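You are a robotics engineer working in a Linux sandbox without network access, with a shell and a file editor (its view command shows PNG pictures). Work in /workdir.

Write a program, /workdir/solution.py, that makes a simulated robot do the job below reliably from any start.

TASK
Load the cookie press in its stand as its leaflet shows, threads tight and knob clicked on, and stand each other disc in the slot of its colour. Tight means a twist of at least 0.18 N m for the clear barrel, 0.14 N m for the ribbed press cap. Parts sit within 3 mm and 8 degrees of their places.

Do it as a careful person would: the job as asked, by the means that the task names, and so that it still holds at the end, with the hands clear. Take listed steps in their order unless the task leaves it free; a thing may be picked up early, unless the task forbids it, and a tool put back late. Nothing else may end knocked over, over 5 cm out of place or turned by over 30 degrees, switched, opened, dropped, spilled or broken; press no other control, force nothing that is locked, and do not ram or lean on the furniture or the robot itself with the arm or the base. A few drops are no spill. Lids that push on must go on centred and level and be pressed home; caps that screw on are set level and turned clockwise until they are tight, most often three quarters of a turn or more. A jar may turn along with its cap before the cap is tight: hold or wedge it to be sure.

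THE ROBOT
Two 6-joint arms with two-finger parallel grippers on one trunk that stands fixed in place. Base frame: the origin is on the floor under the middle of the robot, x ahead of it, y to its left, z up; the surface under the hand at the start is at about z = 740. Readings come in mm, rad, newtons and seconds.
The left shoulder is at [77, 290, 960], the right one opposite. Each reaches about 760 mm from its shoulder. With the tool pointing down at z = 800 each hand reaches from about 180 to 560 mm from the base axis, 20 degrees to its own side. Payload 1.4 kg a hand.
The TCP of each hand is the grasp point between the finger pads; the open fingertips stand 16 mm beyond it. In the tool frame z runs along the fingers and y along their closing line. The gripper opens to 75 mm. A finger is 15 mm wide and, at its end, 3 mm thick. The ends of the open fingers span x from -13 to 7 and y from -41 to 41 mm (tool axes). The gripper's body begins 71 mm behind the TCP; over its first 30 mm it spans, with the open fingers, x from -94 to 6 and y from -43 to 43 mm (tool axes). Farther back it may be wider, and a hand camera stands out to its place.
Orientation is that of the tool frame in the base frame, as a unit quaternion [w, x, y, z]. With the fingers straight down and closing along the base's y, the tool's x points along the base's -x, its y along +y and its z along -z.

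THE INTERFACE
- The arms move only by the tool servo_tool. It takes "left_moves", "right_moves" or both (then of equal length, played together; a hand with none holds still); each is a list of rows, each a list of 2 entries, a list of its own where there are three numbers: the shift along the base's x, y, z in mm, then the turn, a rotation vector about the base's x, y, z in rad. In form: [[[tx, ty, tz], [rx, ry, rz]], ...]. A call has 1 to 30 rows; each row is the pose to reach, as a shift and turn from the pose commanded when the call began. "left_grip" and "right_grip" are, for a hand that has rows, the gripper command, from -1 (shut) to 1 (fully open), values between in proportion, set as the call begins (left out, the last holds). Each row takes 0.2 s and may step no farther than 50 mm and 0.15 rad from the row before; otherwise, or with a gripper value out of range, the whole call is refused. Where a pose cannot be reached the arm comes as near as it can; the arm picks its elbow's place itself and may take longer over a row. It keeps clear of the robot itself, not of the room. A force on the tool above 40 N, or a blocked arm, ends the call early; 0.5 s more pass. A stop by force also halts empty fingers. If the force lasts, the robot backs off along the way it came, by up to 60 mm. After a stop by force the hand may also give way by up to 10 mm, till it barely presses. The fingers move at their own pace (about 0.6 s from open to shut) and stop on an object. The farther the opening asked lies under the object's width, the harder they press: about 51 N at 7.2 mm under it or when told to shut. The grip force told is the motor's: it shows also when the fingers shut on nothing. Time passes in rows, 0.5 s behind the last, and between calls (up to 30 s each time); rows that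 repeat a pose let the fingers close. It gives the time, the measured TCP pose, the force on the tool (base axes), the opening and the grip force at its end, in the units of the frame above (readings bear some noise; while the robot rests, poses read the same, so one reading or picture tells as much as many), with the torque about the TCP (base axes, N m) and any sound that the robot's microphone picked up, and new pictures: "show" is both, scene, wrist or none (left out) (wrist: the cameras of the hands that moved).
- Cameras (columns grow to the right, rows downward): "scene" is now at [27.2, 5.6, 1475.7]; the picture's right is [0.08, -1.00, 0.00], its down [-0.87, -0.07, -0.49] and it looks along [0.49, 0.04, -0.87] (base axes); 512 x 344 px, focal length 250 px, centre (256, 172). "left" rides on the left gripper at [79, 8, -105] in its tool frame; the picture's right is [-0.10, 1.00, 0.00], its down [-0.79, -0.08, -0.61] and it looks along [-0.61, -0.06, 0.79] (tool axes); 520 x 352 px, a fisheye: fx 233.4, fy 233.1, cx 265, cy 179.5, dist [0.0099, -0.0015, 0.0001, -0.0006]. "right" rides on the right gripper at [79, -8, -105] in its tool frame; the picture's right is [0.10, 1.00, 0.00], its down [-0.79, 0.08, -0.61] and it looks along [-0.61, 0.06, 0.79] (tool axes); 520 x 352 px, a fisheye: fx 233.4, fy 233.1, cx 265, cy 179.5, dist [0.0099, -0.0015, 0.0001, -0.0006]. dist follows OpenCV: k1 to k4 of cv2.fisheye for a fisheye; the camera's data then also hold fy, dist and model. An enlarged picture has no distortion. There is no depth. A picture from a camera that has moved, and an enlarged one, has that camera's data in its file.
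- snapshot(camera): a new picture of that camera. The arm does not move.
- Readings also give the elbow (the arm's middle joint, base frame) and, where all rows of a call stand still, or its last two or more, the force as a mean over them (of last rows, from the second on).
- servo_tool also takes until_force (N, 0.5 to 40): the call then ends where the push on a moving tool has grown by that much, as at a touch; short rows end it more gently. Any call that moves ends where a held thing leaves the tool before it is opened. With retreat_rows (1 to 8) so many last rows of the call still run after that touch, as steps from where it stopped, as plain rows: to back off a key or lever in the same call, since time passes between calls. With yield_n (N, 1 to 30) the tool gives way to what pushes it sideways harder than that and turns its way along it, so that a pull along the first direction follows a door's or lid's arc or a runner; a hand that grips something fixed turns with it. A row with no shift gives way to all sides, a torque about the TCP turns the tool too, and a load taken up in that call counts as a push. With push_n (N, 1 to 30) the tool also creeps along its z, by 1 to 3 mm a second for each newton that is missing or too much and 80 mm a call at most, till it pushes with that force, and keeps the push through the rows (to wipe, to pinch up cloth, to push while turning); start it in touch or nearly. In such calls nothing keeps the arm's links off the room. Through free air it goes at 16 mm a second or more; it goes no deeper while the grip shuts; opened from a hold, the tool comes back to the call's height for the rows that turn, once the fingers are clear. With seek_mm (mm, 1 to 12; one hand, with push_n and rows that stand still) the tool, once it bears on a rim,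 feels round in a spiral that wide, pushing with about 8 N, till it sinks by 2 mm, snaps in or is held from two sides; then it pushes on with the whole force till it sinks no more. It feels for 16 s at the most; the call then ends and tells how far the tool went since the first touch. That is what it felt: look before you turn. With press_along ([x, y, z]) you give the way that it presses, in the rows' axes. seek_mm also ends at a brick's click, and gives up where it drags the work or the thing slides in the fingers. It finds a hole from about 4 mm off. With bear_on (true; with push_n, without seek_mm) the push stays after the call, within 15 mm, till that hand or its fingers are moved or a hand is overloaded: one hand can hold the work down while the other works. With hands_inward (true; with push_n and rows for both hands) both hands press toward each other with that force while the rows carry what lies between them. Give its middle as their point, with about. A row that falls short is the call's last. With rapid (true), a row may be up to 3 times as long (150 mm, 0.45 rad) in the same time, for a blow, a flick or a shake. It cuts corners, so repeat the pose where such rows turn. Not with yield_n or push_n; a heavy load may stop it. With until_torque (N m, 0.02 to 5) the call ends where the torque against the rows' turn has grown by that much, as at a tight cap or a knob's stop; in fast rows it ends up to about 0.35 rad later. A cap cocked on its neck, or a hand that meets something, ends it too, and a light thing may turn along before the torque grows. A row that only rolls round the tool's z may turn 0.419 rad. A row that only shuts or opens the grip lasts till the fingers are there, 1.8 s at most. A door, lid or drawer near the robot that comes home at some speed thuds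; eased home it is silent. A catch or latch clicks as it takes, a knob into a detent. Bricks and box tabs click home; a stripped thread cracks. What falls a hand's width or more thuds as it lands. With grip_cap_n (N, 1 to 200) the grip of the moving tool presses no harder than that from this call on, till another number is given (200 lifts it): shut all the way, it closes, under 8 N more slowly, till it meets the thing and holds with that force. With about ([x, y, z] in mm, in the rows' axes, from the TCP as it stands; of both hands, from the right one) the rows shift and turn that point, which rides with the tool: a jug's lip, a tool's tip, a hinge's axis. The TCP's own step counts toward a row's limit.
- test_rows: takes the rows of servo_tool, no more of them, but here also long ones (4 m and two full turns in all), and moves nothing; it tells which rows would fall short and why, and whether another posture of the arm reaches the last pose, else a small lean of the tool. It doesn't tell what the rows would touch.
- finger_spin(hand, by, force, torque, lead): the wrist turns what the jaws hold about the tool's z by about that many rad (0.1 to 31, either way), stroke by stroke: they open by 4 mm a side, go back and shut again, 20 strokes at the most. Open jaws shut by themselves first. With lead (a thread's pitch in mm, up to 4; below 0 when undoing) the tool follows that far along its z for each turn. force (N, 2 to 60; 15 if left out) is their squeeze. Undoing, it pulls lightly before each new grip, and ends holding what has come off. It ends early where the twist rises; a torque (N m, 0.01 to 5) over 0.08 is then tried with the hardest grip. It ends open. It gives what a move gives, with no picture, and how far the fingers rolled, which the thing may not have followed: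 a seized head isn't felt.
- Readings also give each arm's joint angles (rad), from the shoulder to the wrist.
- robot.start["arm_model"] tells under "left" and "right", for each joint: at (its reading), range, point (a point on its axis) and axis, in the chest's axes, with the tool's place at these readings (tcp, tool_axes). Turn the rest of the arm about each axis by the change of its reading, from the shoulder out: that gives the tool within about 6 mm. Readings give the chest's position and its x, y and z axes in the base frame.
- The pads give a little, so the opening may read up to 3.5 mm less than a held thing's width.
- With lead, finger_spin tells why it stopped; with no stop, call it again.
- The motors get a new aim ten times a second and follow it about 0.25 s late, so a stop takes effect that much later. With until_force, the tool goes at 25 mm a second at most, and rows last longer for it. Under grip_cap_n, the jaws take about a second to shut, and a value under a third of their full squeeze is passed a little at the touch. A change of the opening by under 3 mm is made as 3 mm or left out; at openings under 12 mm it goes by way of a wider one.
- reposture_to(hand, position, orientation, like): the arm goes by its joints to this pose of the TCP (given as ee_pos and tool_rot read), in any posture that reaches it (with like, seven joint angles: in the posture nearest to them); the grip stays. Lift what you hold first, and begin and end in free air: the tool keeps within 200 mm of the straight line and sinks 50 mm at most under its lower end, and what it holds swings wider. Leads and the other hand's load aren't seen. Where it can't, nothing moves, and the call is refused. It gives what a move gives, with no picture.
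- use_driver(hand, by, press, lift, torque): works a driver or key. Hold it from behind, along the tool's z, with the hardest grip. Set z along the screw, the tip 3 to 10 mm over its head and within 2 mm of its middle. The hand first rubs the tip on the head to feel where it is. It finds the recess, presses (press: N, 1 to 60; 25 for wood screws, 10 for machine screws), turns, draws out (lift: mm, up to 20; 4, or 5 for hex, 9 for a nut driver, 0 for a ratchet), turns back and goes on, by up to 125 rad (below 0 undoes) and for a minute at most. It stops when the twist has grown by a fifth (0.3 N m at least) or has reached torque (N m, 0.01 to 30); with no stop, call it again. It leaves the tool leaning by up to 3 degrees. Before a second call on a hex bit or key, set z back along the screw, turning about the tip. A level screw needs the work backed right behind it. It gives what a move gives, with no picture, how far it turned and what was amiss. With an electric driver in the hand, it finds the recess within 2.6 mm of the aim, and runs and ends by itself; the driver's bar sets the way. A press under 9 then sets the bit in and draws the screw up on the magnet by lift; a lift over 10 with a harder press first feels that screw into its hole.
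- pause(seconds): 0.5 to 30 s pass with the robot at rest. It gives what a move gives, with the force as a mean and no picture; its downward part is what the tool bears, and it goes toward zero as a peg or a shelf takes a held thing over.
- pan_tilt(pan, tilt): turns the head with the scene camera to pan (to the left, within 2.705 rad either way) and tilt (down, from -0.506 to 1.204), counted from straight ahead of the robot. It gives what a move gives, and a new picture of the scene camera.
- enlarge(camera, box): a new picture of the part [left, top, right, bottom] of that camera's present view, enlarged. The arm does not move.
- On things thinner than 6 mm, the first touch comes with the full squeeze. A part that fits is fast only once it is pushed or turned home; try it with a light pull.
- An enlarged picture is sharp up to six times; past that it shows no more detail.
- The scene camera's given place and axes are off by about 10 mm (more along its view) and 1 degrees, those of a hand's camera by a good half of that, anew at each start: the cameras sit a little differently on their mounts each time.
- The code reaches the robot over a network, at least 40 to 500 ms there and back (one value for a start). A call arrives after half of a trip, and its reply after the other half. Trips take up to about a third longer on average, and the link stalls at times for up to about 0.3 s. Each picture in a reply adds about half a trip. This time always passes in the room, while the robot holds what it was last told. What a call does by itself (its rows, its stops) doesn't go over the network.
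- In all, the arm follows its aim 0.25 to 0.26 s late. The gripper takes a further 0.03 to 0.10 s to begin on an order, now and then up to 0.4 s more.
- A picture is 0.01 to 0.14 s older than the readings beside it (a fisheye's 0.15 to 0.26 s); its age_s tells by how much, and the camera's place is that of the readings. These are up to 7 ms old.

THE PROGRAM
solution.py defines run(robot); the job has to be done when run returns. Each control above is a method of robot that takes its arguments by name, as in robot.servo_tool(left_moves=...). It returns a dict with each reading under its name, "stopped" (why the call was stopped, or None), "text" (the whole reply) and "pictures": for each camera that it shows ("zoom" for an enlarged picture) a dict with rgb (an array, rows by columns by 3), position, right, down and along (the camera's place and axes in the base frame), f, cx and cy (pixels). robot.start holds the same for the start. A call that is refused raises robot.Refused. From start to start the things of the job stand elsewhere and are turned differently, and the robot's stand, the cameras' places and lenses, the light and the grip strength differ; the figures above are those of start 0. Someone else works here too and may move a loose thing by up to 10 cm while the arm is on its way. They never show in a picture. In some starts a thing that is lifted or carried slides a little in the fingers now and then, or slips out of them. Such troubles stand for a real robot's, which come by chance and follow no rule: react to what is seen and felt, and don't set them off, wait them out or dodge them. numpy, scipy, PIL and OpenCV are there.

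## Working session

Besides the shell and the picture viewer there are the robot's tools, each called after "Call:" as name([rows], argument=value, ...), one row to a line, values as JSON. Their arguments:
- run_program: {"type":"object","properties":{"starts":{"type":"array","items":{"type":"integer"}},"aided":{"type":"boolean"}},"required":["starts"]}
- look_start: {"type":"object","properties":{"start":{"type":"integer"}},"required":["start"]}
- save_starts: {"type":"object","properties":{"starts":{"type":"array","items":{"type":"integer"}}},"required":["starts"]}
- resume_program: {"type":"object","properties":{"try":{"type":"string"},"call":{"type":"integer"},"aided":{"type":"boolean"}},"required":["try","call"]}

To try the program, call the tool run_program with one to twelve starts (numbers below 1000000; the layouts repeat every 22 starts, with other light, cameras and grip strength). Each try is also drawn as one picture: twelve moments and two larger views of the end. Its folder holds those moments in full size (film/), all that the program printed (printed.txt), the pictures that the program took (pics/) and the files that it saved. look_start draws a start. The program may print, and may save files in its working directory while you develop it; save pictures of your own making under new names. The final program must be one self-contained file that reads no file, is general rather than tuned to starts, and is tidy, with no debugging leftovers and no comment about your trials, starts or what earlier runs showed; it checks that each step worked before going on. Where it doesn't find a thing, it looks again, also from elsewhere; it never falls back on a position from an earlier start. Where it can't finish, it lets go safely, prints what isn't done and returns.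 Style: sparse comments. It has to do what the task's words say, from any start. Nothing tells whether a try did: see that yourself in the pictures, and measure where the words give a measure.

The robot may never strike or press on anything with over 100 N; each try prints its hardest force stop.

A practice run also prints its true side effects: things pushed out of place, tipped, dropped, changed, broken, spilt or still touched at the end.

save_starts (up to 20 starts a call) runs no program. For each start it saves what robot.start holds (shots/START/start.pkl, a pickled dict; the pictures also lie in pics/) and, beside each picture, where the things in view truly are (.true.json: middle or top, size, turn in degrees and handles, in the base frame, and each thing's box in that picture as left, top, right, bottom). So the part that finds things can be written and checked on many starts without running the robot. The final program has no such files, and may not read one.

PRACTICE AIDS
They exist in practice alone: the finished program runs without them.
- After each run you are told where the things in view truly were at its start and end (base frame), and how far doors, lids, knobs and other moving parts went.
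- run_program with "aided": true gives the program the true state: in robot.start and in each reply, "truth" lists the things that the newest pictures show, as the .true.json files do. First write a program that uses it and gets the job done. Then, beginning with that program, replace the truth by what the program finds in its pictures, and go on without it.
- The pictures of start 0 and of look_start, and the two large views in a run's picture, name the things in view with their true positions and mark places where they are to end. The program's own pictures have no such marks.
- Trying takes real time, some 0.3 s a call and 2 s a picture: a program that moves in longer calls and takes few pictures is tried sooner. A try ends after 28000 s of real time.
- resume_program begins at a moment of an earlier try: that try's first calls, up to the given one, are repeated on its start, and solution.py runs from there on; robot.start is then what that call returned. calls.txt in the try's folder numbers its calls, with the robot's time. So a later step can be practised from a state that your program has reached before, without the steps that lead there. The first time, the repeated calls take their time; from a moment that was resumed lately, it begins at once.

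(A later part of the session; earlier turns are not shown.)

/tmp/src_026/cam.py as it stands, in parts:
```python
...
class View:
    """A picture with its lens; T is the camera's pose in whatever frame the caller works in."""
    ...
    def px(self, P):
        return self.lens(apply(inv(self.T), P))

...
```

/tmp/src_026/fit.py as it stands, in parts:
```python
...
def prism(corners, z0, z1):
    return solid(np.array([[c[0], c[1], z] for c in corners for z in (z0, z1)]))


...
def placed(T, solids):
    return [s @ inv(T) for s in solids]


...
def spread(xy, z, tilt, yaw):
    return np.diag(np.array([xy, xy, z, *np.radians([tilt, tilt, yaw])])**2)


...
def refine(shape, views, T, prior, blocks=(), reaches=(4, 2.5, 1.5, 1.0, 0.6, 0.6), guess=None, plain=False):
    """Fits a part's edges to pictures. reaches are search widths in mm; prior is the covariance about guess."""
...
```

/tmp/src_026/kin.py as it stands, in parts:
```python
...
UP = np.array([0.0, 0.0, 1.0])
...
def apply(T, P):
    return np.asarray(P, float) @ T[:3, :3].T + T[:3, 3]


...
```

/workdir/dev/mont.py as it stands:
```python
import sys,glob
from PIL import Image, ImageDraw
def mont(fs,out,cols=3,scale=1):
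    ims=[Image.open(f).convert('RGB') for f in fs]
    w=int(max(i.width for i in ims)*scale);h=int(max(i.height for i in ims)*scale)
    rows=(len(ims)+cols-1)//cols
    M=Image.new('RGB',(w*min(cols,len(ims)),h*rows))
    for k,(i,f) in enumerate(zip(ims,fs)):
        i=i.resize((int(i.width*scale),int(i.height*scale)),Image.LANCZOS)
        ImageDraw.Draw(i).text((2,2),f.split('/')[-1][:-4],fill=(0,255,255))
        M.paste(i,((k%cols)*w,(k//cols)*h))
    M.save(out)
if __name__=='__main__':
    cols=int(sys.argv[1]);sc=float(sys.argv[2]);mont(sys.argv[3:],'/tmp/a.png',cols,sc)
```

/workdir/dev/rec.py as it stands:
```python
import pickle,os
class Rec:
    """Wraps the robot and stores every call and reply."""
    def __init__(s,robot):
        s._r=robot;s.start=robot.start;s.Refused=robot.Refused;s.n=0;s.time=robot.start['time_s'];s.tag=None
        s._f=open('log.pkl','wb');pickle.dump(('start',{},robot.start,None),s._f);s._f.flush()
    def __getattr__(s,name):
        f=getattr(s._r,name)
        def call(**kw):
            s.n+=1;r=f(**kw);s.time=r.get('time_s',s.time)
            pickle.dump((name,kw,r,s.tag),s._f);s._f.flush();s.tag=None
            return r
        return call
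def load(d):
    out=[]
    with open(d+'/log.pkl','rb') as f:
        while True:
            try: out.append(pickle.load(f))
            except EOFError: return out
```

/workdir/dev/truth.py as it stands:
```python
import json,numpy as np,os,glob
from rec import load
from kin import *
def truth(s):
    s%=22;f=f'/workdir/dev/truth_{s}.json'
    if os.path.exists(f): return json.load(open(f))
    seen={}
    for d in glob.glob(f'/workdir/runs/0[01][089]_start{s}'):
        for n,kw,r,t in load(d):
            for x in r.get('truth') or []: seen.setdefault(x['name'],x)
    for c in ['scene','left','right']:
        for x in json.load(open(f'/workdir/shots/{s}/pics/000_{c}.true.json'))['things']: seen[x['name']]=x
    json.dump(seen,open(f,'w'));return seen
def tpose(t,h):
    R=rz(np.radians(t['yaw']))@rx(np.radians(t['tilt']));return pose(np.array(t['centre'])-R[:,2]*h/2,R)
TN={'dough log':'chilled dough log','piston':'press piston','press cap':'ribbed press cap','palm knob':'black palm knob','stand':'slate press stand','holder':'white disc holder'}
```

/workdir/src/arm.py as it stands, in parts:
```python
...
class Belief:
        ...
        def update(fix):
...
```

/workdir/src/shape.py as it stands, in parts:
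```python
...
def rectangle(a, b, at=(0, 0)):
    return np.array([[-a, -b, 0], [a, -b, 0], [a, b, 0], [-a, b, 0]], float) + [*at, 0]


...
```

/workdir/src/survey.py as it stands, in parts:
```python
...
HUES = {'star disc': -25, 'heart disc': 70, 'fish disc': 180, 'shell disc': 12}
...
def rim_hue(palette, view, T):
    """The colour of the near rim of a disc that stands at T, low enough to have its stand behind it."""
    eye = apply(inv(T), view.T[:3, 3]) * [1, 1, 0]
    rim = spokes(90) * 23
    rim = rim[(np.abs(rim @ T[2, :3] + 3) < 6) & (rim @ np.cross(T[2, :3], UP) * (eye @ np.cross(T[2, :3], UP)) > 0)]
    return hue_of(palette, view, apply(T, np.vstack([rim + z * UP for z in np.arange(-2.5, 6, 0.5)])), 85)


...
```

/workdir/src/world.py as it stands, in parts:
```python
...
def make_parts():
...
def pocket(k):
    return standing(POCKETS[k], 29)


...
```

```bash
cd /workdir && . dev/env && ls runs/027_start69/fits | tail -12; ls runs/027_start72/fits | tail -8;  ls runs/027_start75/fits | tail -6; python3 dev/mont.py 4 0.6 runs/028_start43/pics/077_zoom.png runs/028_start43/pics/083_zoom.png runs/028_start43/pics/093_zoom.png runs/028_start43/pics/074_zoom.png runs/027_start69/fits/12[07]_*shell* runs/027_start72/fits/37*shell* runs/027_start72/fits/38*shell* runs/027_start75/fits/36*star* runs/027_start75/fits/37*star*; cat src/fit.py | sed -n 12,230p
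```

```text
079_24_stand.jpg
081_25_stand.jpg
094_26_stand.jpg
094_27_seated_heart_disc.jpg
096_28_holder.jpg
114_29_stand.jpg
114_30_seated_shell_disc.jpg
120_31_holder.jpg
127_32_holder.jpg
134_33_holder.jpg
141_34_holder.jpg
148_35_holder.jpg
351_76_holder.jpg
373_77_shell_disc.jpg
384_78_shell_disc.jpg
387_79_shell_disc.jpg
398_80_shell_disc.jpg
409_81_shell_disc.jpg
414_82_shell_disc.jpg
425_83_shell_disc.jpg
342_76_holder.jpg
356_77_stand.jpg
363_78_holder.jpg
370_79_holder.jpg
377_80_holder.jpg
384_81_holder.jpg


def edge(P, along, out, colour, weight=1.0):
    """Rows of: point, tangent, outward direction, colour direction, weight."""
    P = np.atleast_2d(P)
    return np.hstack([P] + [np.broadcast_to(np.asarray(a, float), (len(P), k))
                            for a, k in ((along, 3), (out, 3), (colour, 3), (weight, 1))])


def line(a, b, out, colour, n=8, weight=1.0):
    a, b = np.asarray(a, float), np.asarray(b, float)
    t = np.linspace(0.08, 0.92, n)[:, None]
    return edge(a + t * (b - a), (b - a) / np.linalg.norm(b - a), out, colour, weight)


def outline(corners, colour, n=8, weight=1.0):
    c = np.asarray(corners, float)
    return np.vstack([line(a, b, np.cross(b - a, UP) / np.linalg.norm(b - a), colour, n, weight)
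                      for a, b in zip(c, np.roll(c, -1, 0))])


def spokes(n, start=0.0):
    a = start + np.arange(n) * 2 * np.pi / n
    return np.stack([np.cos(a), np.sin(a), 0 * a], 1)


def circle(r, z, colour, n=48, at=(0, 0), weight=1.0):
    u = spokes(n)
    return edge(r * u + [*at, z], np.cross(UP, u), u, colour, weight)


def hexagon(flats, z, at=(0, 0)):
    return spokes(6, np.pi / 6) * flats / np.sqrt(3) + [*at, z]


def flanks(r, z0, z1, eye, colour, n=10, weight=1.0):
    """The two outlines of an upright cylinder as seen from eye."""
    d = max(np.hypot(*eye[:2]), r * 1.001)
    rows = []
    for s in (-1, 1):
        u = spokes(1, np.arctan2(eye[1], eye[0]) + s * np.arccos(r / d))[0]
        rows.append(line(r * u + z0 * UP, r * u + z1 * UP, u, colour, n, weight))
    return np.vstack(rows)


def moved(T, E):
    R = T[:3, :3]
    return np.hstack([apply(T, E[:, :3]), E[:, 3:6] @ R.T, E[:, 6:9] @ R.T, E[:, 9:]])


def solid(points):
    return np.unique(ConvexHull(points).equations.round(5), axis=0)


def prism(corners, z0, z1):
    return solid(np.array([[c[0], c[1], z] for c in corners for z in (z0, z1)]))


def drum(r, z0, z1):
    return prism(spokes(20) * r, z0, z1)


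def placed(T, solids):
    return [s @ inv(T) for s in solids]


def hidden(P, eye, solids):
    out = np.zeros(len(P), bool)
    for s in solids:
        a = s[:, :3] @ eye + s[:, 3]
        b = (P - eye) @ s[:, :3].T
        t = -a / np.where(np.abs(b) < 1e-9, 1e-9, b)
        enter = np.where(b < 0, t, 0).max(1)
        leave = np.where(b >= 0, t, 1).min(1)
        out |= np.maximum(enter, 0) < np.minimum(leave, 1)
    return out


def in_picture(view, T, E, blocks):
    """The edges of a part at T that the view can see, with their pixels and pixel normals."""
    eye = view.T[:3, 3]
    C = inv(view.T) @ T
    Pc = apply(C, E[:, :3])
    uv = view.lens(Pc)
    ok = (uv > 3).all(1) & (uv < [view.w - 4, view.h - 4]).all(1) & (Pc[:, 2] > 0.5 * np.linalg.norm(Pc, axis=1))
    ok[ok] = ~hidden(apply(T, E[ok, :3]), eye, blocks)
    E, Pc, uv = E[ok], Pc[ok], uv[ok]
    d = view.lens(Pc + 0.2 * E[:, 3:6] @ C[:3, :3].T) - uv
    n = np.stack([d[:, 1], -d[:, 0]], 1) / (np.linalg.norm(d, axis=1, keepdims=True) + 1e-9)
    n *= np.sign(((view.lens(Pc + 0.2 * E[:, 6:9] @ C[:3, :3].T) - uv) * n).sum(1, keepdims=True) + 1e-12)
    return E, uv, n


def smooth(view, sigma, evened=False):
    """The blurred picture; evened, an edge in the shade counts nearly as much as in the light."""
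    key = round(sigma, 1), evened
    store = view.__dict__.setdefault('blurred', {})
    if key not in store:
        image = cv2.GaussianBlur(view.rgb.astype(np.float32), (0, 0), key[0])
        store[key] = 22 * np.sqrt(image + 6) if evened else image
    return store[key]


def sample(image, uv):
    flat = uv.reshape(-1, 2).astype(np.float32)
    pad = -len(flat) % 256
    grid = np.vstack([flat, np.zeros((pad, 2), np.float32)]).reshape(-1, 256, 2)
    got = cv2.remap(image, grid, None, cv2.INTER_LINEAR, borderMode=cv2.BORDER_REPLICATE)
    return got.reshape(len(flat) + pad, -1)[:len(flat)].reshape(*uv.shape[:-1], -1)


def contrast(step, colour):
    """How well a colour step, inside less outside, suits each edge."""
    free = ~colour.any(-1)
    return np.where(free, np.linalg.norm(step, axis=-1) * 0.7, (step * colour).sum(-1))


def match(view, E, uv, n, reach):
    """Offset in pixels along each normal to the likeliest edge, and that edge's strength."""
    half = 3 if view.f > 600 else 2
    s = np.arange(-2 * np.ceil(reach) - half - 1, 2 * np.ceil(reach) + half + 2) / 2
    profile = sample(smooth(view, 0.3 * half if reach < 6 else 1.2, True), uv[:, None] + s[:, None] * n[:, None])
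    g = contrast(profile[:, :-2 * half] - profile[:, 2 * half:], E[:, None, 9:12])
    s = s[half:-half]
    peak = (g[:, 1:-1] >= g[:, :-2]) & (g[:, 1:-1] > g[:, 2:])
    merit = np.where(peak, np.sqrt(np.maximum(g[:, 1:-1], 0)) * np.exp(-(s[1:-1] / reach)**2), 0)
    k = merit.argmax(1) + 1
    a, b, c = (g[np.arange(len(g)), k + j] for j in (-1, 0, 1))
    shift = np.clip(0.5 * (a - c) / np.minimum(a - 2 * b + c, -1e-6), -1, 1)
    return s[k] + 0.5 * shift, np.where(merit.max(1) > 0, b, 0)


def nudge(T, x):
    """T shifted by x[:3] and turned by x[3:] about its own origin, both in the outer frame."""
    return pose(T[:3, 3] + x[:3], rot(x[3:]) @ T[:3, :3])


def between(A, B):
    return np.r_[B[:3, 3] - A[:3, 3], rotvec(B[:3, :3] @ A[:3, :3].T)]


def spread(xy, z, tilt, yaw):
    return np.diag(np.array([xy, xy, z, *np.radians([tilt, tilt, yaw])])**2)


class Fix:
    def __init__(self, T, cov, support, count, rms):
        self.T, self.cov, self.support, self.count, self.rms = T, cov, support, count, rms


def visible(shape, view, T, blocks):
    eye = apply(inv(T), view.T[:3, 3])
    E = shape.edges(eye)
    E = E[E[:, 12] > 0]
    return in_picture(view, T, E[~hidden(E[:, :3], eye, shape.solids)], blocks)


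def refine(shape, views, T, prior, blocks=(), reaches=(4, 2.5, 1.5, 1.0, 0.6, 0.6), guess=None, plain=False):
    """Fits a part's edges to pictures. reaches are search widths in mm; prior is the covariance about guess."""
    guess = T if guess is None else guess
    info0 = np.linalg.inv(prior)
    fix = Fix(T, prior, 0.0, 0, 9.0)
    for reach in reaches:
        J, r, w, scale = [], [], [], []
        for v in views:
            E, uv, n = visible(shape, v, T, blocks)
            if len(E) < 4:
                continue
            P = apply(T, E[:, :3])
            per_mm = v.f / np.median(np.linalg.norm(P - v.T[:3, 3], axis=1))
            width = max(reach * per_mm, 1.6)
            if reach < 0.7 or plain:
                E[:, 9:12] = ANY
            off, strength = match(v, E, uv, n, width)
            G = np.stack([((v.px(P + 0.1 * a) - uv) * n).sum(1) * 10 for a in np.eye(3)], 1)
            J.append(np.hstack([G, np.cross(P - T[:3, 3], G)]))
            r.append(off)
            w.append(E[:, 12] * np.clip((strength - 3) / 12, 0, 1))
            scale.append(np.full(len(E), width * 0.3))
        if not J:
            return fix
        J, r, w, scale = map(np.concatenate, (J, r, w, scale))
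        x = np.zeros(6)
        for _ in range(6):
            e = (r - J @ x) / scale
            k = w / (1 + e * e)**2 / scale**2 * 0.25
            info = J.T @ (J * k[:, None]) + info0
            x = np.linalg.solve(info, J.T @ (k * r) + info0 @ between(T, guess))
        T = nudge(T, x)
        good = (np.abs(e) < 1.5) & (w > 0.2)
        fix = Fix(T, np.linalg.inv(info), good.mean(), int(good.sum()),
                  float(np.sqrt(np.mean((e * scale)[good]**2))) if good.any() else 9.0)
    return fix


def slide(shape, view, T, radius, blocks=(), keep=3, plain=False):
    """Poses, shifted across the line of sight by up to radius mm, at which the part's edges suit the picture best."""
    E, uv, n = visible(shape, view, T, blocks)
    if len(E) < 8:
        return []
    pick = np.linspace(0, len(E) - 1, min(len(E), 160)).astype(int)
    E, n = E[pick], n[pick]
    P = apply(T, E[:, :3])
    sight = P.mean(0) - view.T[:3, 3]
    depth = np.linalg.norm(sight)
    a = np.cross(sight, view.T[:3, 1])
    a /= np.linalg.norm(a)
    b = np.cross(sight / depth, a)
    step = max(radius / 14, 1.2 * depth / view.f)
    grid = np.arange(-np.ceil(radius / step), np.ceil(radius / step) + 1) * step
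    shifts = grid[:, None, None] * a + grid[None, :, None] * b
    uv = view.px(P + shifts[:, :, None])
    width = step * view.f / depth
    image = smooth(view, 0.6 * width, True)
    g = contrast(sample(image, uv - width * n) - sample(image, uv + width * n), E[:, 9:12] * (not plain))
    score = (np.tanh(g / 30) @ E[:, 12] / E[:, 12].sum()).astype(np.float32)
    tops = np.argwhere(score >= cv2.dilate(score, np.ones((5, 5))))
    tops = sorted(tops, key=lambda i: -score[tuple(i)])[:keep]
    return [(float(score[tuple(i)]), pose(shifts[tuple(i)]) @ T) for i in tops]Traceback (most recent call last):
  File "/workdir/dev/mont.py", line 14, in <module>
    cols=int(sys.argv[1]);sc=float(sys.argv[2]);mont(sys.argv[3:],'/tmp/a.png',cols,sc)
                                                ~~~~^^^^^^^^^^^^^^^^^^^^^^^^^^^^^^^^^^^
  File "/workdir/dev/mont.py", line 4, in mont
    ims=[Image.open(f).convert('RGB') for f in fs]
         ~~~~~~~~~~^^^
    fp = builtins.open(filename, "rb")
FileNotFoundError: [Errno 2] No such file or directory: 'runs/027_start69/fits/12[07]_*shell*'
```

View /tmp/a.png

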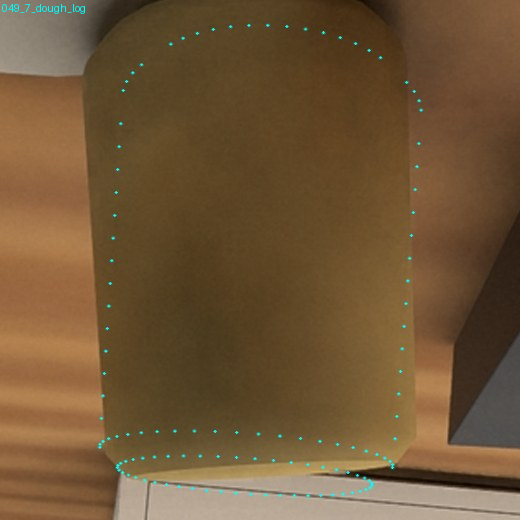

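```bash
cd /workdir && . dev/env && python3 dev/mont.py 4 0.6 runs/028_start43/pics/077_zoom.png runs/028_start43/pics/083_zoom.png runs/028_start43/pics/093_zoom.png runs/028_start43/pics/074_zoom.png  runs/027_start72/fits/37*shell* runs/027_start72/fits/38*shell* runs/027_start72/fits/39*shell* runs/027_start72/fits/40*shell* runs/027_start72/fits/41*shell* runs/027_start69/fits/120* runs/027_start75/fits/356*; sed -n '/^def disc_shape/,/^def /p' src/shape.py; sed -n 7,45p src/shape.py; tail -32 runs/027_start72/notes.txt | cut -c1-200
```

```text
def disc_shape(colour, r=24., h=3., c=0.6):
    s = Shape()
    s.rim(r - c, h, colour, (1, 1), weight=0.4)
    s.rim(r, h - c, colour, (1, 0), (1, 1), weight=0)
    s.rim(r, c, colour, (1, 0), (1, -1), weight=0)
    s.rim(r - c, 0, colour, (1, -1), (0, -1), weight=0)
    s.solids = [drum(r - 1.2, 0.4, h - 0.4)]
    return s


def cap_shape(r=29.05, h=17., c=2., hole=6.45, bore=24.8):
class Shape:
    """Edges and hiding solids of a part, about its upright z axis with the origin in its foot."""

    def __init__(self):
        self.fixed, self.creases, self.walls, self.solids = [], [], [], []

    def crease(self, E, n1, n2, inner=BRIGHT, weight=0.6):
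        """An edge between two faces: an outline where only one is seen, a fold where both are."""
        faces = [np.broadcast_to(np.asarray(n, float), (len(E), 3)) for n in (n1, n2)]
        self.creases.append((E, *faces, inner, weight))

    def rim(self, r, z, colour, side=(1, 0), top=(0, 1), inner=BRIGHT, weight=0.6, n=48):
        u = spokes(n)
        self.crease(circle(r, z, colour, n), u * side[0] + UP * side[1], u * top[0] + UP * top[1], inner, weight)

    def edges(self, eye):
        rows = list(self.fixed) + [flanks(r, z0, z1, eye, c, n) for r, z0, z1, c, n in self.walls]
        for E, n1, n2, inner, weight in self.creases:
            E = E.copy()
            a, b = (((eye - E[:, :3]) * n).sum(1) > 0 for n in (n1, n2))
            E[a != b, 6:9] = (n1 + n2)[a != b]
            E[a & b, 6:9] = (n1 - n2)[a & b]
            E[a & b, 9:12] = inner
            E[:, 12] *= np.where(a & b, weight, a | b)
            rows.append(E)
        return np.vstack(rows)


class Group:
    def __init__(self, members):
        self.members = members
        self.solids = [s for shape, T in members for s in placed(T, shape.solids)]

    def edges(self, eye):
        return np.vstack([moved(T, shape.edges(apply(inv(T), eye))) for shape, T in self.members])


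def box_sides(shape, corners, z0, z1, colour, n, inner=BRIGHT, weight=0.6, foot=0.5):
    c = np.asarray(corners, float)[:, :2]
371   628 == save shell disc
371   628 plan shell disc right above 38 3.88 4.89 None None
373   640 leaning 0.26 0.32 1
373   640 shell disc sup 0.26/14 [-2.8 -1.0 -0.4|-0.0 0.1 -0.0]
373   640 TROUBLE the shell disc is not where it was
382   647 survey {'shell disc': [524, -223, 742, 0]}
382   647 == save shell disc
382   647 plan shell disc right above 38 4.53 4.96 None None
384   660 leaning 0.33 0.29 1
384   660 shell disc sup 0.33/26 [-1.9 -1.5 -0.1|-0.1 0.0 0.0]
387   663 shell disc sup 0.09/7 [-0.4 -0.6 -0.4|-0.0 0.1 -0.0]
387   663 TROUBLE the shell disc is not where it was
396   670 survey {'shell disc': [524, -223, 742, -9223372036854775808]}
396   670 == save shell disc
396   670 plan shell disc right above 38 3.88 4.89 None None
398   680 leaning 0.28 0.30 1
398   680 shell disc sup 0.28/14 [-1.9 -0.9 -0.5|-0.0 0.1 0.0]
398   680 TROUBLE the shell disc is not where it was
407   688 survey {'shell disc': [523, -223, 742, 0]}
407   688 == save shell disc
407   688 plan shell disc right above 38 4.52 4.96 None None
409   699 leaning 0.30 0.35 1
409   699 shell disc sup 0.30/19 [2.4 -0.5 0.4|0.0 -0.1 -0.0]
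414   703 shell disc sup 0.08/6 [-0.1 -0.0 -0.1|-0.0 0.0 0.0]
414   703 TROUBLE the shell disc is not where it was
423   710 survey {'shell disc': [524, -223, 742, 0]}
423   710 == save shell disc
423   710 plan shell disc right above 38 3.88 4.89 None None
425   722 leaning 0.28 0.21 1
425   722 shell disc sup 0.28/15 [-2.7 -0.8 -0.4|-0.0 0.1 0.0]
425   722 TROUBLE the shell disc is not where it was
425   722 CRASH Trouble('the shell disc is not where it was')
```

View /tmp/a.png

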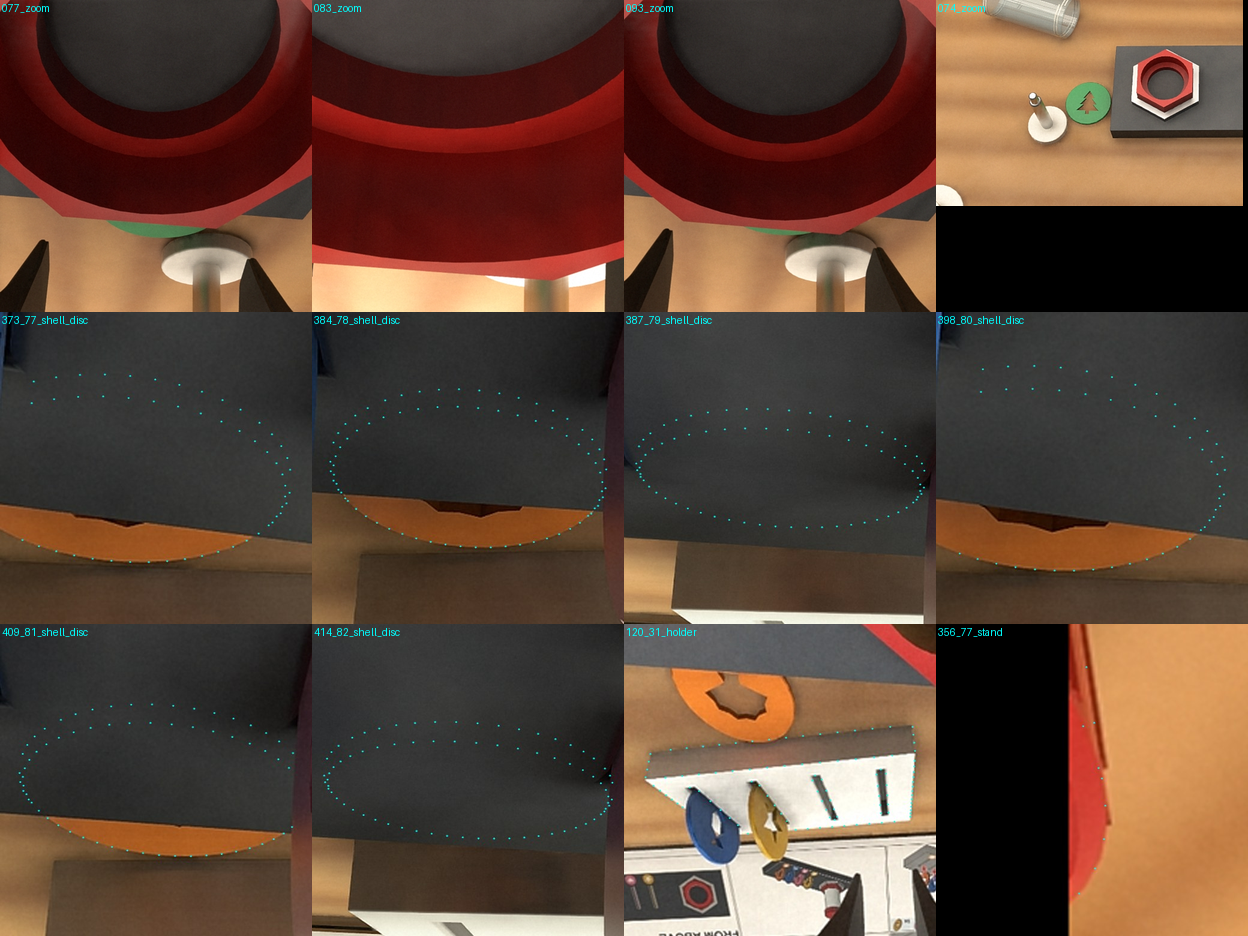

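```bash
cd /workdir && . dev/env && grep -n "^DECK\|^SLOTS\|^SOCKET" src/shape.py; sed -n '/^def stand_shape/,/^def /p' src/shape.py; awk '$1>=549' runs/027_start67/notes.txt | cut -c1-170 | head -70; cat dev/tr.py
```

```text
161:DECK, SOCKET = 22.0, np.array([-85.05, 0.0, 22.0])
162:SLOTS = 5.05 + 35.04 * np.arange(4)
def stand_shape():
    s = Shape()
    s.fixed = [outline(hexagon(68.3, 30, SOCKET[:2]), BRIGHT, 10), outline(hexagon(56.85, 30, SOCKET[:2]), DARK, 10)]
    for x, colour in zip(SLOTS, (WARM, RED, COOL, WARM)):
        s.fixed.append(circle(10.1, DECK, colour, 16, (x, -36)))
        s.fixed += [line([x + 2.6 * k, -22.7, DECK], [x + 2.6 * k, 22.7, DECK], [k, 0, 0], DARK, 6, 0.4)
                    for k in (-1, 1)]
    box_sides(s, rectangle(140, 48), 0, DECK, COOL, 14, weight=0.4, foot=0)
    inner, outer = (hexagon(flats, 0, SOCKET[:2]) for flats in (57.8, 67.4))
    s.solids = [prism([outer[i - 1], outer[i], inner[i], inner[i - 1]], DECK - 1, 29.7) for i in range(6)]
    s.solids.append(prism(rectangle(139, 47), 0, DECK - 0.4))
    return s


def finger_blocks(width):
549   953 INJECT drop shell disc 0.59 [591.0, -32.0, 831.4]
549   953 TROUBLE injected
552   956 stand sup 0.73/58 [1.0 -0.7 0.7|-0.0 -0.1 -0.0]
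552   956 seated shell disc sup 0.08/4 [0.1 -0.3 0.5|0.2 -0.0 0.4]
557   963 survey {'shell disc': [612, -61, 742, 0]}
557   963 == save shell disc
557   963 plan shell disc right above 38 8.16 3.40 None [[0.0, 420.0], [0.0, -80.0], [1.0, 740.0]]
559   974 leaning 0.94 0.92 1
559   974 shell disc sup 0.94/73 [-2.1 0.7 -0.1|0.2 -0.0 -0.0]
563   978 shell disc sup 0.99/74 [-0.3 0.4 -1.1|-0.0 0.1 0.0]
574   991 at grasp [-0.3 -0.9 14.0|0.1 1.7 0.1]
575   996 gripped 0.00 30.30 [-0.4 -0.9 13.9|0.1 1.7 0.1]
576   997 TROUBLE the fingers missed the shell disc
582  1005 survey {'shell disc': [612, -62, 742, -9223372036854775808]}
582  1005 == save shell disc
582  1005 plan shell disc right above 38 8.16 3.40 None [[0.0, 420.0], [0.0, -80.0], [1.0, 740.0]]
584  1018 leaning 0.91 0.94 1
584  1018 shell disc sup 0.91/72 [-1.9 -0.8 -0.7|0.1 0.1 -0.1]
587  1021 shell disc sup 0.89/68 [-0.6 1.4 -0.4|0.0 0.0 0.1]
596  1031 at grasp [-0.5 0.1 3.1|0.4 1.1 0.3]
597  1036 gripped 0.00 21.20 [1.7 1.0 4.7|0.7 0.5 0.3]
598  1037 TROUBLE the fingers missed the shell disc
604  1046 survey {'shell disc': [598, -58, 742, 0]}
604  1046 == save shell disc
604  1046 plan shell disc right above 38 6.46 3.40 None [[0.0, 420.0], [0.0, -80.0], [1.0, 740.0]]
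606  1058 leaning 0.92 0.96 1
606  1058 shell disc sup 0.92/73 [-2.3 0.5 -0.3|0.1 0.1 -0.0]
609  1061 shell disc sup 0.93/71 [-0.2 0.1 -0.4|0.1 -0.0 0.0]
619  1072 at grasp [-0.4 -0.7 3.8|0.3 1.3 -0.2]
620  1074 gripped 46.50 13.30 [0.1 -0.5 3.4|0.3 1.2 -0.2]
623  1078 slid 0 6 15
623  1078 held shell disc sup 0.25/15 [3.2 1.2 5.7|-1.3 1.9 0.0]
625  1082 set down [-0.1 -0.3 -2.0|0.7 -0.6 0.3]
628  1085 == save shell disc
628  1085 plan shell disc right above -38 5.84 8.67 None None
630  1091 leaning 0.96 0.95 1
630  1091 shell disc sup 0.96/92 [0.0 2.4 0.4|0.0 -0.0 0.0]
635  1096 shell disc sup 1.00/96 [0.8 0.0 -0.2|0.0 -0.1 0.0]
648  1111 at grasp [-0.1 1.1 8.2|-1.1 0.5 0.4]
649  1116 gripped 0.00 17.80 [-0.9 0.1 8.1|-1.5 0.8 0.4]
650  1117 TROUBLE the fingers missed the shell disc
658  1126 survey {'shell disc': [424, -81, 742, 0]}
658  1126 == save shell disc
658  1126 plan shell disc right above -38 5.88 8.67 None None
660  1138 leaning 0.93 0.91 1
660  1138 shell disc sup 0.93/89 [-3.5 2.5 0.7|-0.0 -0.0 0.0]
664  1142 shell disc sup 1.00/96 [-0.6 0.6 -0.0|0.0 0.0 0.0]
674  1154 at grasp [0.3 -0.5 3.4|-0.5 -0.2 0.3]
675  1159 gripped 0.00 0.10 [0.2 0.0 6.1|-0.8 -0.0 0.3]
676  1160 TROUBLE the fingers missed the shell disc
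684  1169 survey {'shell disc': [419, -82, 742, 0]}
684  1169 == save shell disc
684  1169 plan shell disc right above -38 5.81 8.67 None None
686  1180 leaning 0.94 0.94 1
686  1180 shell disc sup 0.94/90 [-3.8 3.2 0.9|0.0 -0.0 0.0]
689  1183 shell disc sup 1.00/96 [0.0 0.3 -0.6|0.0 0.0 -0.0]
699  1196 at grasp [1.0 -0.0 3.0|-0.5 -0.1 0.3]
700  1198 gripped 44.20 14.10 [0.3 -0.8 3.4|-0.8 0.1 0.3]
703  1203 held shell disc sup 0.50/34 [0.1 0.1 0.0|0.0 -0.0 -0.0]
703  1203 stand sup 0.65/153 [-1.4 1.4 -0.8|0.0 0.3 0.1]
705  1205 held shell disc sup 0.50/34 [-0.0 0.0 0.0|0.0 -0.0 0.0]
705  1205 stand sup 0.57/124 [0.1 0.3 0.4|0.0 -0.1 0.0]
705  1205 stand sup 0.57/123 [0.1 0.3 0.4|0.0 -0.0 0.1]
711  1212 poised 0.49 [0.4 -0.1 -0.8|0.3 0.5 -0.3]
712  1214 TROUBLE stopped in row 3 (right hand): the held thing left the tool; the commanded pose is now the measured one
712  1214 CRASH Trouble('stopped in row 3 (right hand): the held thing left the tool; the commanded pose is now the measured one')
import sys,numpy as np
from rec import load
log=load('/workdir/runs/'+sys.argv[1]);a,b=int(sys.argv[2]),int(sys.argv[3]);side=sys.argv[4]
for i in range(a,min(b+1,len(log))):
    k,kw,r,t=log[i]
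    tr=[x for x in r.get('truth') or [] if any(n in x['name'] for n in sys.argv[5:])]
    print(i,k[:5],r.get(side+'_ee_pos',''),r.get(side+'_width',''),r.get(side+'_force',''),' '.join('%s%s t%s'%(x['name'][:5],[int(c) for c in x['centre']],x.get('tilt')) for x in tr),(r.get('stopped') or '')[:30])
```

```bash
cd /workdir && . dev/env && python3 dev/tr.py 027_start67 559 576 right shell; python3 dev/tr.py 027_start67 630 650 right shell; grep -h -A8 "plan tree" runs/027_start{66,71}/notes.txt | cut -c1-150 | grep -v "stand sup"
```

```text
559 enlar    shell[604, -63, 741] t0 
560 servo [602.4, -71.5, 765.1] 66.9 [6.9, 1.9, -0.8] shell[604, -63, 741] t0 
561 servo [604.1, -66.3, 764.9] 66.9 [-2.6, -1.9, -1.2] shell[604, -63, 741] t0 
562 servo [602.5, -69.5, 756.9] 66.9 [-8.1, -2.3, 3.3] shell[604, -63, 741] t0 
563 enlar    shell[604, -63, 741] t0 
564 servo [602.2, -68.2, 759.6] 66.9 [8.2, 3.0, -3.1] shell[604, -63, 741] t0 
565 servo [605.7, -67.2, 759.3] 66.9 [1.0, 0.6, -0.3] shell[604, -63, 741] t0 
566 servo [598.2, -68.9, 759.0] 66.9 [-0.1, -0.2, -1.4] shell[604, -63, 741] t0 
567 servo [605.5, -65.9, 761.3] 66.9 [-8.5, -2.6, 0.7] shell[604, -63, 741] t0 
568 servo [598.5, -68.9, 758.9] 66.9 [1.9, 0.9, -1.8] shell[604, -63, 741] t0 
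569 servo [605.1, -67.0, 757.9] 66.9 [-2.7, -0.2, 3.1] shell[604, -63, 741] t0 
570 servo [600.4, -67.7, 764.0] 66.9 [6.5, 0.5, -2.0] shell[604, -63, 741] t0 
571 servo [607.5, -66.4, 765.5] 66.9 [5.0, 1.3, -0.9] shell[604, -63, 741] t0 
572 servo [610.4, -67.1, 769.4] 66.9 [-15.9, -4.1, 2.5] shell[604, -63, 741] t0 
573 servo [602.1, -71.1, 768.6] 66.9 [-7.9, -0.9, 0.3] shell[604, -63, 741] t0 
574 servo [604.4, -69.5, 769.5] 66.9 [-3.7, -0.6, 1.1] shell[604, -63, 741] t0 
575 servo [604.1, -69.1, 769.5] 0.0 [-0.6, -1.1, 1.3] shell[604, -63, 741] t0 
576 servo [604.1, -69.1, 769.3] 66.9 [-2.1, -0.3, 0.4] shell[604, -63, 741] t0 
630 enlar    shell[415, -80, 741] t0 
631 servo [420.3, -81.9, 765.3] 67.5 [-3.4, -4.6, 2.5] shell[415, -80, 741] t0 
632 servo [417.9, -84.2, 767.3] 67.5 [-0.8, -0.5, 1.7] shell[415, -80, 741] t0 
633 servo [416.2, -85.0, 768.0] 67.5 [-0.7, -2.0, 2.0] shell[415, -80, 741] t0 
634 servo [413.7, -88.2, 756.6] 67.2 [-0.1, 0.0, 3.8] shell[415, -80, 741] t0 
635 enlar    shell[415, -80, 741] t0 
636 servo [417.9, -84.8, 769.3] 67.5 [-0.1, 0.3, -1.9] shell[415, -80, 741] t0 
637 servo [417.6, -85.5, 756.9] 67.2 [-0.5, 1.4, 2.9] shell[415, -80, 741] t0 
638 servo [415.3, -89.3, 763.8] 67.5 [4.5, 4.3, -3.3] shell[415, -80, 741] t0 
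639 servo [417.6, -88.3, 756.3] 67.5 [-3.8, -4.4, 4.3] shell[415, -80, 741] t0 
640 servo [417.1, -89.6, 767.5] 67.5 [1.0, 0.0, -1.8] shell[415, -80, 741] t0 
641 servo [422.9, -79.9, 757.7] 67.5 [-2.8, -4.9, 3.1] shell[415, -80, 741] t0 
642 servo [416.9, -86.7, 766.2] 67.5 [3.2, 3.5, -3.5] shell[415, -80, 741] t0 
643 servo [420.6, -82.2, 757.1] 67.5 [-4.4, -4.2, 3.9] shell[415, -80, 741] t0 
644 servo [422.1, -83.9, 757.8] 67.5 [0.2, -0.3, -0.2] shell[415, -80, 741] t0 
645 servo [418.9, -84.3, 759.2] 67.5 [0.7, 0.7, -0.7] shell[415, -80, 741] t0 
646 servo [415.9, -87.1, 760.5] 67.5 [2.0, 2.4, -1.2] shell[415, -80, 741] t0 
647 servo [417.9, -82.8, 761.8] 67.5 [-2.0, -4.1, 0.1] shell[415, -80, 741] t0 
648 servo [416.8, -86.0, 762.7] 67.5 [2.8, 1.8, -1.7] shell[415, -80, 741] t0 
649 servo [415.8, -86.7, 762.7] 0.0 [-1.5, -1.5, 0.0] shell[415, -80, 741] t0 
650 servo [415.6, -86.5, 762.8] 67.2 [0.4, 1.6, 0.6] shell[415, -80, 741] t0 
 42    69 plan tree disc left above 24 0.41 0.99 None None
 45    79 tree disc sup 0.77/64 [-3.5 -0.1 -1.8|0.3 -0.0 -0.2]
 49    83 tree disc sup 0.87/69 [0.6 0.4 0.3|0.1 -0.1 0.0]
 58    95 at grasp [0.2 0.5 0.7|0.0 0.2 -0.1]
 59    98 gripped 46.20 12.20 [0.0 0.6 0.6|0.0 0.2 -0.1]
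 63   107 INJECT drop tree disc 1 [438.5, -50.8, 828.4]
 63   107 TROUBLE injected
 66   110 seated tree disc sup 0.77/43 [-0.2 -0.3 0.4|-0.7 -0.1 -0.0]
--
 38    76 plan tree disc left above 0 0.07 0.10 None None
 40    80 tree disc sup 0.79/76 [-3.0 -0.7 1.0|-0.1 -0.1 0.0]
 43    84 tree disc sup 0.92/88 [-0.6 -0.9 -0.0|0.0 -0.0 0.1]
 45    86 at grasp [0.3 -0.0 -0.5|-0.1 -0.1 -0.2]
 46    88 gripped 46.40 14.60 [0.2 -1.0 -0.7|-0.1 -0.2 -0.5]
 50    97 INJECT drop tree disc 0.29 [320.0, 148.5, 823.3]
 50    97 TROUBLE injected
 57   106 survey {'tree disc': [308, 168, 742, -9223372036854775808], 'clear barrel': [546, 139, 764, 90], 'dough log': [425, -293, 765, 0], 'piston':
 57   106 == save tree disc
 57   106 plan tree disc left above 0 0.00 0.10 None None
 59   117 leaning 0.76 0.73 2
 59   117 tree disc sup 0.76/73 [-2.5 -0.8 -0.2|-0.0 -0.0 -0.0]
 62   120 tree disc sup 0.88/84 [0.1 0.3 -0.3|-0.0 -0.1 0.0]
 65   125 at grasp [0.6 -0.1 1.5|-0.0 -0.2 -0.1]
 66   127 gripped 46.40 14.40 [0.9 -0.1 1.5|-0.0 -0.2 -0.2]
 69   130 held tree disc sup 0.89/67 [-0.1 -0.1 0.3|-0.1 -0.3 0.0]
 71   132 held tree disc sup 0.88/66 [-0.1 -0.0 0.1|-0.0 -0.0 -0.0]
```

```bash
cd /workdir && . dev/env && cp -r src /tmp/src_028 && grep -n "best_pose" src/*.py dev/*.py | cut -c1-80; grep -n "hue\|TROUBLE\|holder\|plan" runs/025_start35/notes.txt | cut -c1-140 | tail -30; cat dev/t_seek.py; cat dev/rec.py dev/sub.py
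```

```text
src/job.py:174:            looks.append((*best_pose(arm, poses, 75, points, 10),
src/world.py:249:def best_pose(arm, poses, width, points, rise):
27: 44    78 plan tree disc left above 0 0.00 0.11 None None
49: 70   110 plan clear barrel left side -62 0.50 0.88 None [300.0, 147.5, 764.0]
57: 85   146 plan clear barrel left side 62 0.64 0.49 None [460.0, 280.0, 740.0]
65: 99   171 plan clear barrel left above 8 0.04 0.17 None None
69:109   188 TROUBLE stopped in row 6 (left hand): the held thing left the tool; the commanded pose is now the measured one
72:115   196 plan clear barrel left above 8 0.04 0.17 None None
98:164   306 plan dough log right above 32 0.64 1.14 None None
115:187   343 plan piston right above 32 0.64 0.64 None None
131:212   381 plan press cap left above 8 0.04 0.17 None None
157:258   495 plan palm knob left above 24 0.51 0.50 None None
177:283   534 plan star disc right faces 0 0.05 0.22 None None
178:286   546 holder sup 0.83/63 [4.6 3.0 -1.7|-0.1 -0.1 -0.3]
179:286   546 hue [1.7, -0.5]
192:311   580 plan heart disc right faces 0 0.12 0.06 None None
193:313   588 holder sup 0.76/76 [-1.1 0.8 -0.8|-0.0 -0.0 -0.3]
194:313   588 hue [0.8, 1.1]
207:336   617 plan fish disc right faces 0 0.04 0.05 None None
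208:338   621 holder sup 0.86/95 [0.7 -1.1 -0.8|-0.1 -0.0 0.3]
209:338   621 hue [-0.5, 0.2]
210:338   621 TROUBLE the fish disc is not where it was
213:343   629 plan fish disc right faces 0 0.04 0.05 None None
214:345   636 holder sup 0.88/98 [0.4 -0.1 -0.9|-0.1 -0.0 -0.0]
215:345   636 hue [-0.5, 0.2]
216:345   636 TROUBLE the fish disc is not where it was
219:350   644 plan fish disc right faces 0 0.04 0.05 None None
220:352   651 holder sup 0.82/91 [0.0 -0.2 -0.3|-0.0 -0.1 -0.2]
221:352   651 hue [-0.5, 0.2]
234:371   675 plan shell disc right faces 0 0.10 0.02 None None
235:373   679 holder sup 0.83/99 [0.1 0.3 1.7|0.1 -0.1 -0.2]
236:373   679 hue [1.8, 0.2]
import sys;sys.path[:0]=['/workdir/src','/workdir/dev']
from devjob import *
from truth import TN
for d in sys.argv[1].split(','):
    j,log=offline('026_start'+d)
    i=max(i for i,l in enumerate(log) if l[0]=='pan_tilt')
    j.survey.pictures=[log[i][2]['pictures']['scene']]+[log[i+a][2]['pictures']['zoom'] for a in (1,2)]
    tr={x['name']:x for x in log[i+3][2]['truth']};Z={t:r['pictures']['zoom'] for k,kw,r,t in log[i:] if t}
    S=j.survey;W=j.world
    def close_up(points):
        c=points.mean(0);n=min(Z,key=lambda n:np.linalg.norm(np.array(tr[n]['centre'])-c))
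        v=View(Z[n],S.camera());uv=v.px(c)
        return v if (uv>40).all() and (uv<[472,304]).all() else S.sheets[1 if c[1]>0 else 2].view
    S.close_up=close_up
    W.pockets={k:p for k,p in W.pockets.items() if p.name[:4] in('star','shel')}
    for p in W.parts.values(): p.astray=p.name[:4] not in('star','shel') and (len(sys.argv)<3 or p.name.split()[0] in sys.argv[2]);p.T=None
    t=time.time();S.read();print(d,'%.0fs'%(time.time()-t))
    for p in W.parts.values():
        x=tr.get(TN.get(p.name,p.name))
        if x and p.astray and hasattr(p,'results'):
            rs=sorted([r for r in p.results if r[1] is not None],key=lambda r:-r[0])[:3]
            e=None if p.T is None else p.centre()-x['centre']
            tl=None if p.T is None else np.degrees(np.arccos(p.T[2,2]))
            bad=e is None or np.linalg.norm(e)>22 or min(abs(tl-x['tilt']),abs(180-tl-x['tilt']) if p.name.endswith('disc') or p.name[:3] in('dou','cle') else 99)>15
            print('  ','BAD' if bad else '   ',p.name[:6],'z%d t%d'%(x['centre'][2],x['tilt']),None if e is None else e.round().astype(int),' '.join('%.2f:t%d,z%d'%(r[0],np.degrees(np.arccos(r[1][2,2])),p.centre(r[1])[2]) for r in rs),flush=True)
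import pickle,os
class Rec:
    """Wraps the robot and stores every call and reply."""
    def __init__(s,robot):
        s._r=robot;s.start=robot.start;s.Refused=robot.Refused;s.n=0;s.time=robot.start['time_s'];s.tag=None
        s._f=open('log.pkl','wb');pickle.dump(('start',{},robot.start,None),s._f);s._f.flush()
    def __getattr__(s,name):
        f=getattr(s._r,name)
        def call(**kw):
            s.n+=1;r=f(**kw);s.time=r.get('time_s',s.time)
            pickle.dump((name,kw,r,s.tag),s._f);s._f.flush();s.tag=None
            return r
        return call
def load(d):
    out=[]
    with open(d+'/log.pkl','rb') as f:
        while True:
            try: out.append(pickle.load(f))
            except EOFError: return out
def sub(f,a,b):
    s=open(f).read();assert s.count(a)==1,(f,a[:60],s.count(a));open(f,'w').write(s.replace(a,b))
def swap(f,start,end,b):
    s=open(f).read();assert s.count(start)==1,(f,start,s.count(start));i=s.index(start);k=s.index(end,i+1) if end else len(s)
    open(f,'w').write(s[:i]+b+s[k:])
```

```bash
cd /workdir && . dev/env && cat dev/refit.py | head -30; cat dev/truth.py | head -30; cat > dev/t_pocket.py <<'E'
import sys;sys.path[:0]=['/workdir/src','/workdir/dev']
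from devjob import *
from rec import load
rows=[]
P=make_parts()
for d in sorted(glob.glob('/workdir/runs/02[457]_*')):
    try:
        st=sorted(glob.glob(d+'/state_*'));data=pickle.load(open(st[0],'rb'))[0]
    except Exception as e: continue
    pal={a['side']:a['palette'] for a in data[4:6]}
    log=load(d)
    with open(d+'/fits.pkl','rb') as f:
        while True:
            try: n,name,vd,T,was,blocks,ex=pickle.load(f)
            except EOFError: break
            if name!='holder' or ex['support']<0.4: continue
            v=View.__new__(View);v.__dict__.update(vd)
            tr={x['name']:np.array(x['centre']) for x in log[n][2].get('truth') or [] if x['name'] in HUES}
            hold=[x for x in log[n][2].get('truth') or [] if 'holder' in x['name']]
            if not hold: continue
            off=np.array(hold[0]['centre'])[:2]-T[:2,3]
            for k in range(4):
                S=T@pocket(k);c=apply(S,1.5*UP)
                uv=v.px(c)
                if not((uv>30).all() and (uv<[v.w-30,v.h-30]).all()): continue
                who=[m for m,p in tr.items() if np.linalg.norm(p[:2]-off-c[:2])<9 and abs(p[2]-769)<3]
                h=rim_hue(pal[str(ex['arm']['side'])],v,S)
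                bl=[s for s in blocks if not (s@np.r_[c,1]<0).all()]+placed(T,[prism(rectangle(71,31),0.4,17.6)])
                fix=refine(P['fish disc'].shape,[v],S,spread(0.7,0.5,1.5,1),bl,(1.5,1,0.6,0.5),plain=True)
                rows.append((who[0] if who else 'none',*h,fix.support,fix.count,d[-11:],n,k))
pickle.dump(rows,open('/tmp/pocket.pkl','wb'))
for w in list(HUES)+['none']:
    A=np.array([r[1:5] for r in rows if r[0]==w],float)
    print(w,len(A));print(np.percentile(np.c_[A,np.hypot(A[:,0],A[:,1]),(np.degrees(np.arctan2(A[:,1],A[:,0]))+90)%360-90],[0,2,10,50,90,98,100],axis=0).round(2).T)
E
time python3 dev/t_pocket.py
```

```text
import sys,pickle,glob;sys.path[:0]=['/workdir/src','/workdir/dev']
from job import *
from devjob import fmt
from bundle import crop
from PIL import Image
def records(pat):
    for d in sorted(glob.glob('/workdir/runs/'+pat)):
        try: f=open(d+'/fits.pkl','rb')
        except FileNotFoundError: continue
        while True:
            try: n,name,vd,T,was,blocks,*more=pickle.load(f)
            except EOFError: break
            v=View.__new__(View);v.__dict__.update(vd)
            yield d.split('/')[-1],n,name,v,T,was,blocks,(more[0] if more else {})
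P=make_parts()
import json,numpy as np,os,glob
from rec import load
from kin import *
def truth(s):
    s%=22;f=f'/workdir/dev/truth_{s}.json'
    if os.path.exists(f): return json.load(open(f))
    seen={}
    for d in glob.glob(f'/workdir/runs/0[01][089]_start{s}'):
        for n,kw,r,t in load(d):
            for x in r.get('truth') or []: seen.setdefault(x['name'],x)
    for c in ['scene','left','right']:
        for x in json.load(open(f'/workdir/shots/{s}/pics/000_{c}.true.json'))['things']: seen[x['name']]=x
    json.dump(seen,open(f,'w'));return seen
def tpose(t,h):
    R=rz(np.radians(t['yaw']))@rx(np.radians(t['tilt']));return pose(np.array(t['centre'])-R[:,2]*h/2,R)
TN={'dough log':'chilled dough log','piston':'press piston','press cap':'ribbed press cap','palm knob':'black palm knob','stand':'slate press stand','holder':'white disc holder'}
star disc 49
[[  1.25   1.32   1.57   1.79   2.03   2.13   2.17]
 [ -0.88  -0.84  -0.71  -0.58  -0.41  -0.34  -0.32]
 [  0.51   0.52   0.58   0.77   0.87   0.95   1.  ]
 [ 16.    18.88  20.8   31.    43.    44.12  47.  ]
 [  1.29   1.36   1.62   1.88   2.14   2.28   2.34]
 [-21.97 -21.83 -20.08 -17.57 -14.58 -13.55 -13.23]]
heart disc 64
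[[  0.41   0.43   0.48   0.69   0.8    0.85   0.93]
 [  0.95   0.95   1.05   1.18   1.33   1.37   1.52]
 [  0.     0.33   0.55   0.81   0.94   0.97   0.97]
 [  0.     6.52  14.3   26.    35.    40.    45.  ]
 [  1.06   1.08   1.17   1.36   1.52   1.56   1.71]
 [ 50.1   51.28  55.81  61.23  66.9   70.13  70.91]]
fish disc 89
[[ -1.58  -1.52  -1.35  -1.05  -0.72  -0.51  -0.47]
 [ -0.11  -0.06  -0.02   0.05   0.12   0.21   0.28]
 [  0.27   0.29   0.49   0.75   0.93   0.98   1.  ]
 [  4.     5.    13.4   37.    48.    50.24  51.  ]
 [  0.5    0.53   0.72   1.05   1.35   1.52   1.58]
 [151.83 159.72 172.01 176.79 180.98 182.8  185.05]]
shell disc 101
[[  1.1    1.24   1.39   1.67   1.93   2.12   2.2 ]
 [  0.09   0.11   0.21   0.32   0.4    0.44   0.63]
 [  0.     0.2    0.58   0.77   0.94   0.95   0.97]
 [  0.     2.    15.    25.    39.    44.    45.  ]
 [  1.16   1.3    1.43   1.7    1.96   2.14   2.21]
 [  2.55   2.89   6.67  11.04  16.76  18.41  20.57]]
none 164
[[ -0.36  -0.27  -0.12   0.12   0.36   0.99   2.67]
 [ -0.17  -0.14  -0.1   -0.04   0.04   0.09   0.11]
 [  0.     0.01   0.04   0.12   0.21   0.25   0.35]
 [  0.     0.26   2.     4.     9.    12.    17.  ]
 [  0.02   0.05   0.08   0.17   0.36   0.99   2.67]
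 [-85.02 -63.69 -37.77  -4.17 189.44 230.87 239.25]]
real	0m7.018s
user	0m4.770s
sys	0m2.273s
```

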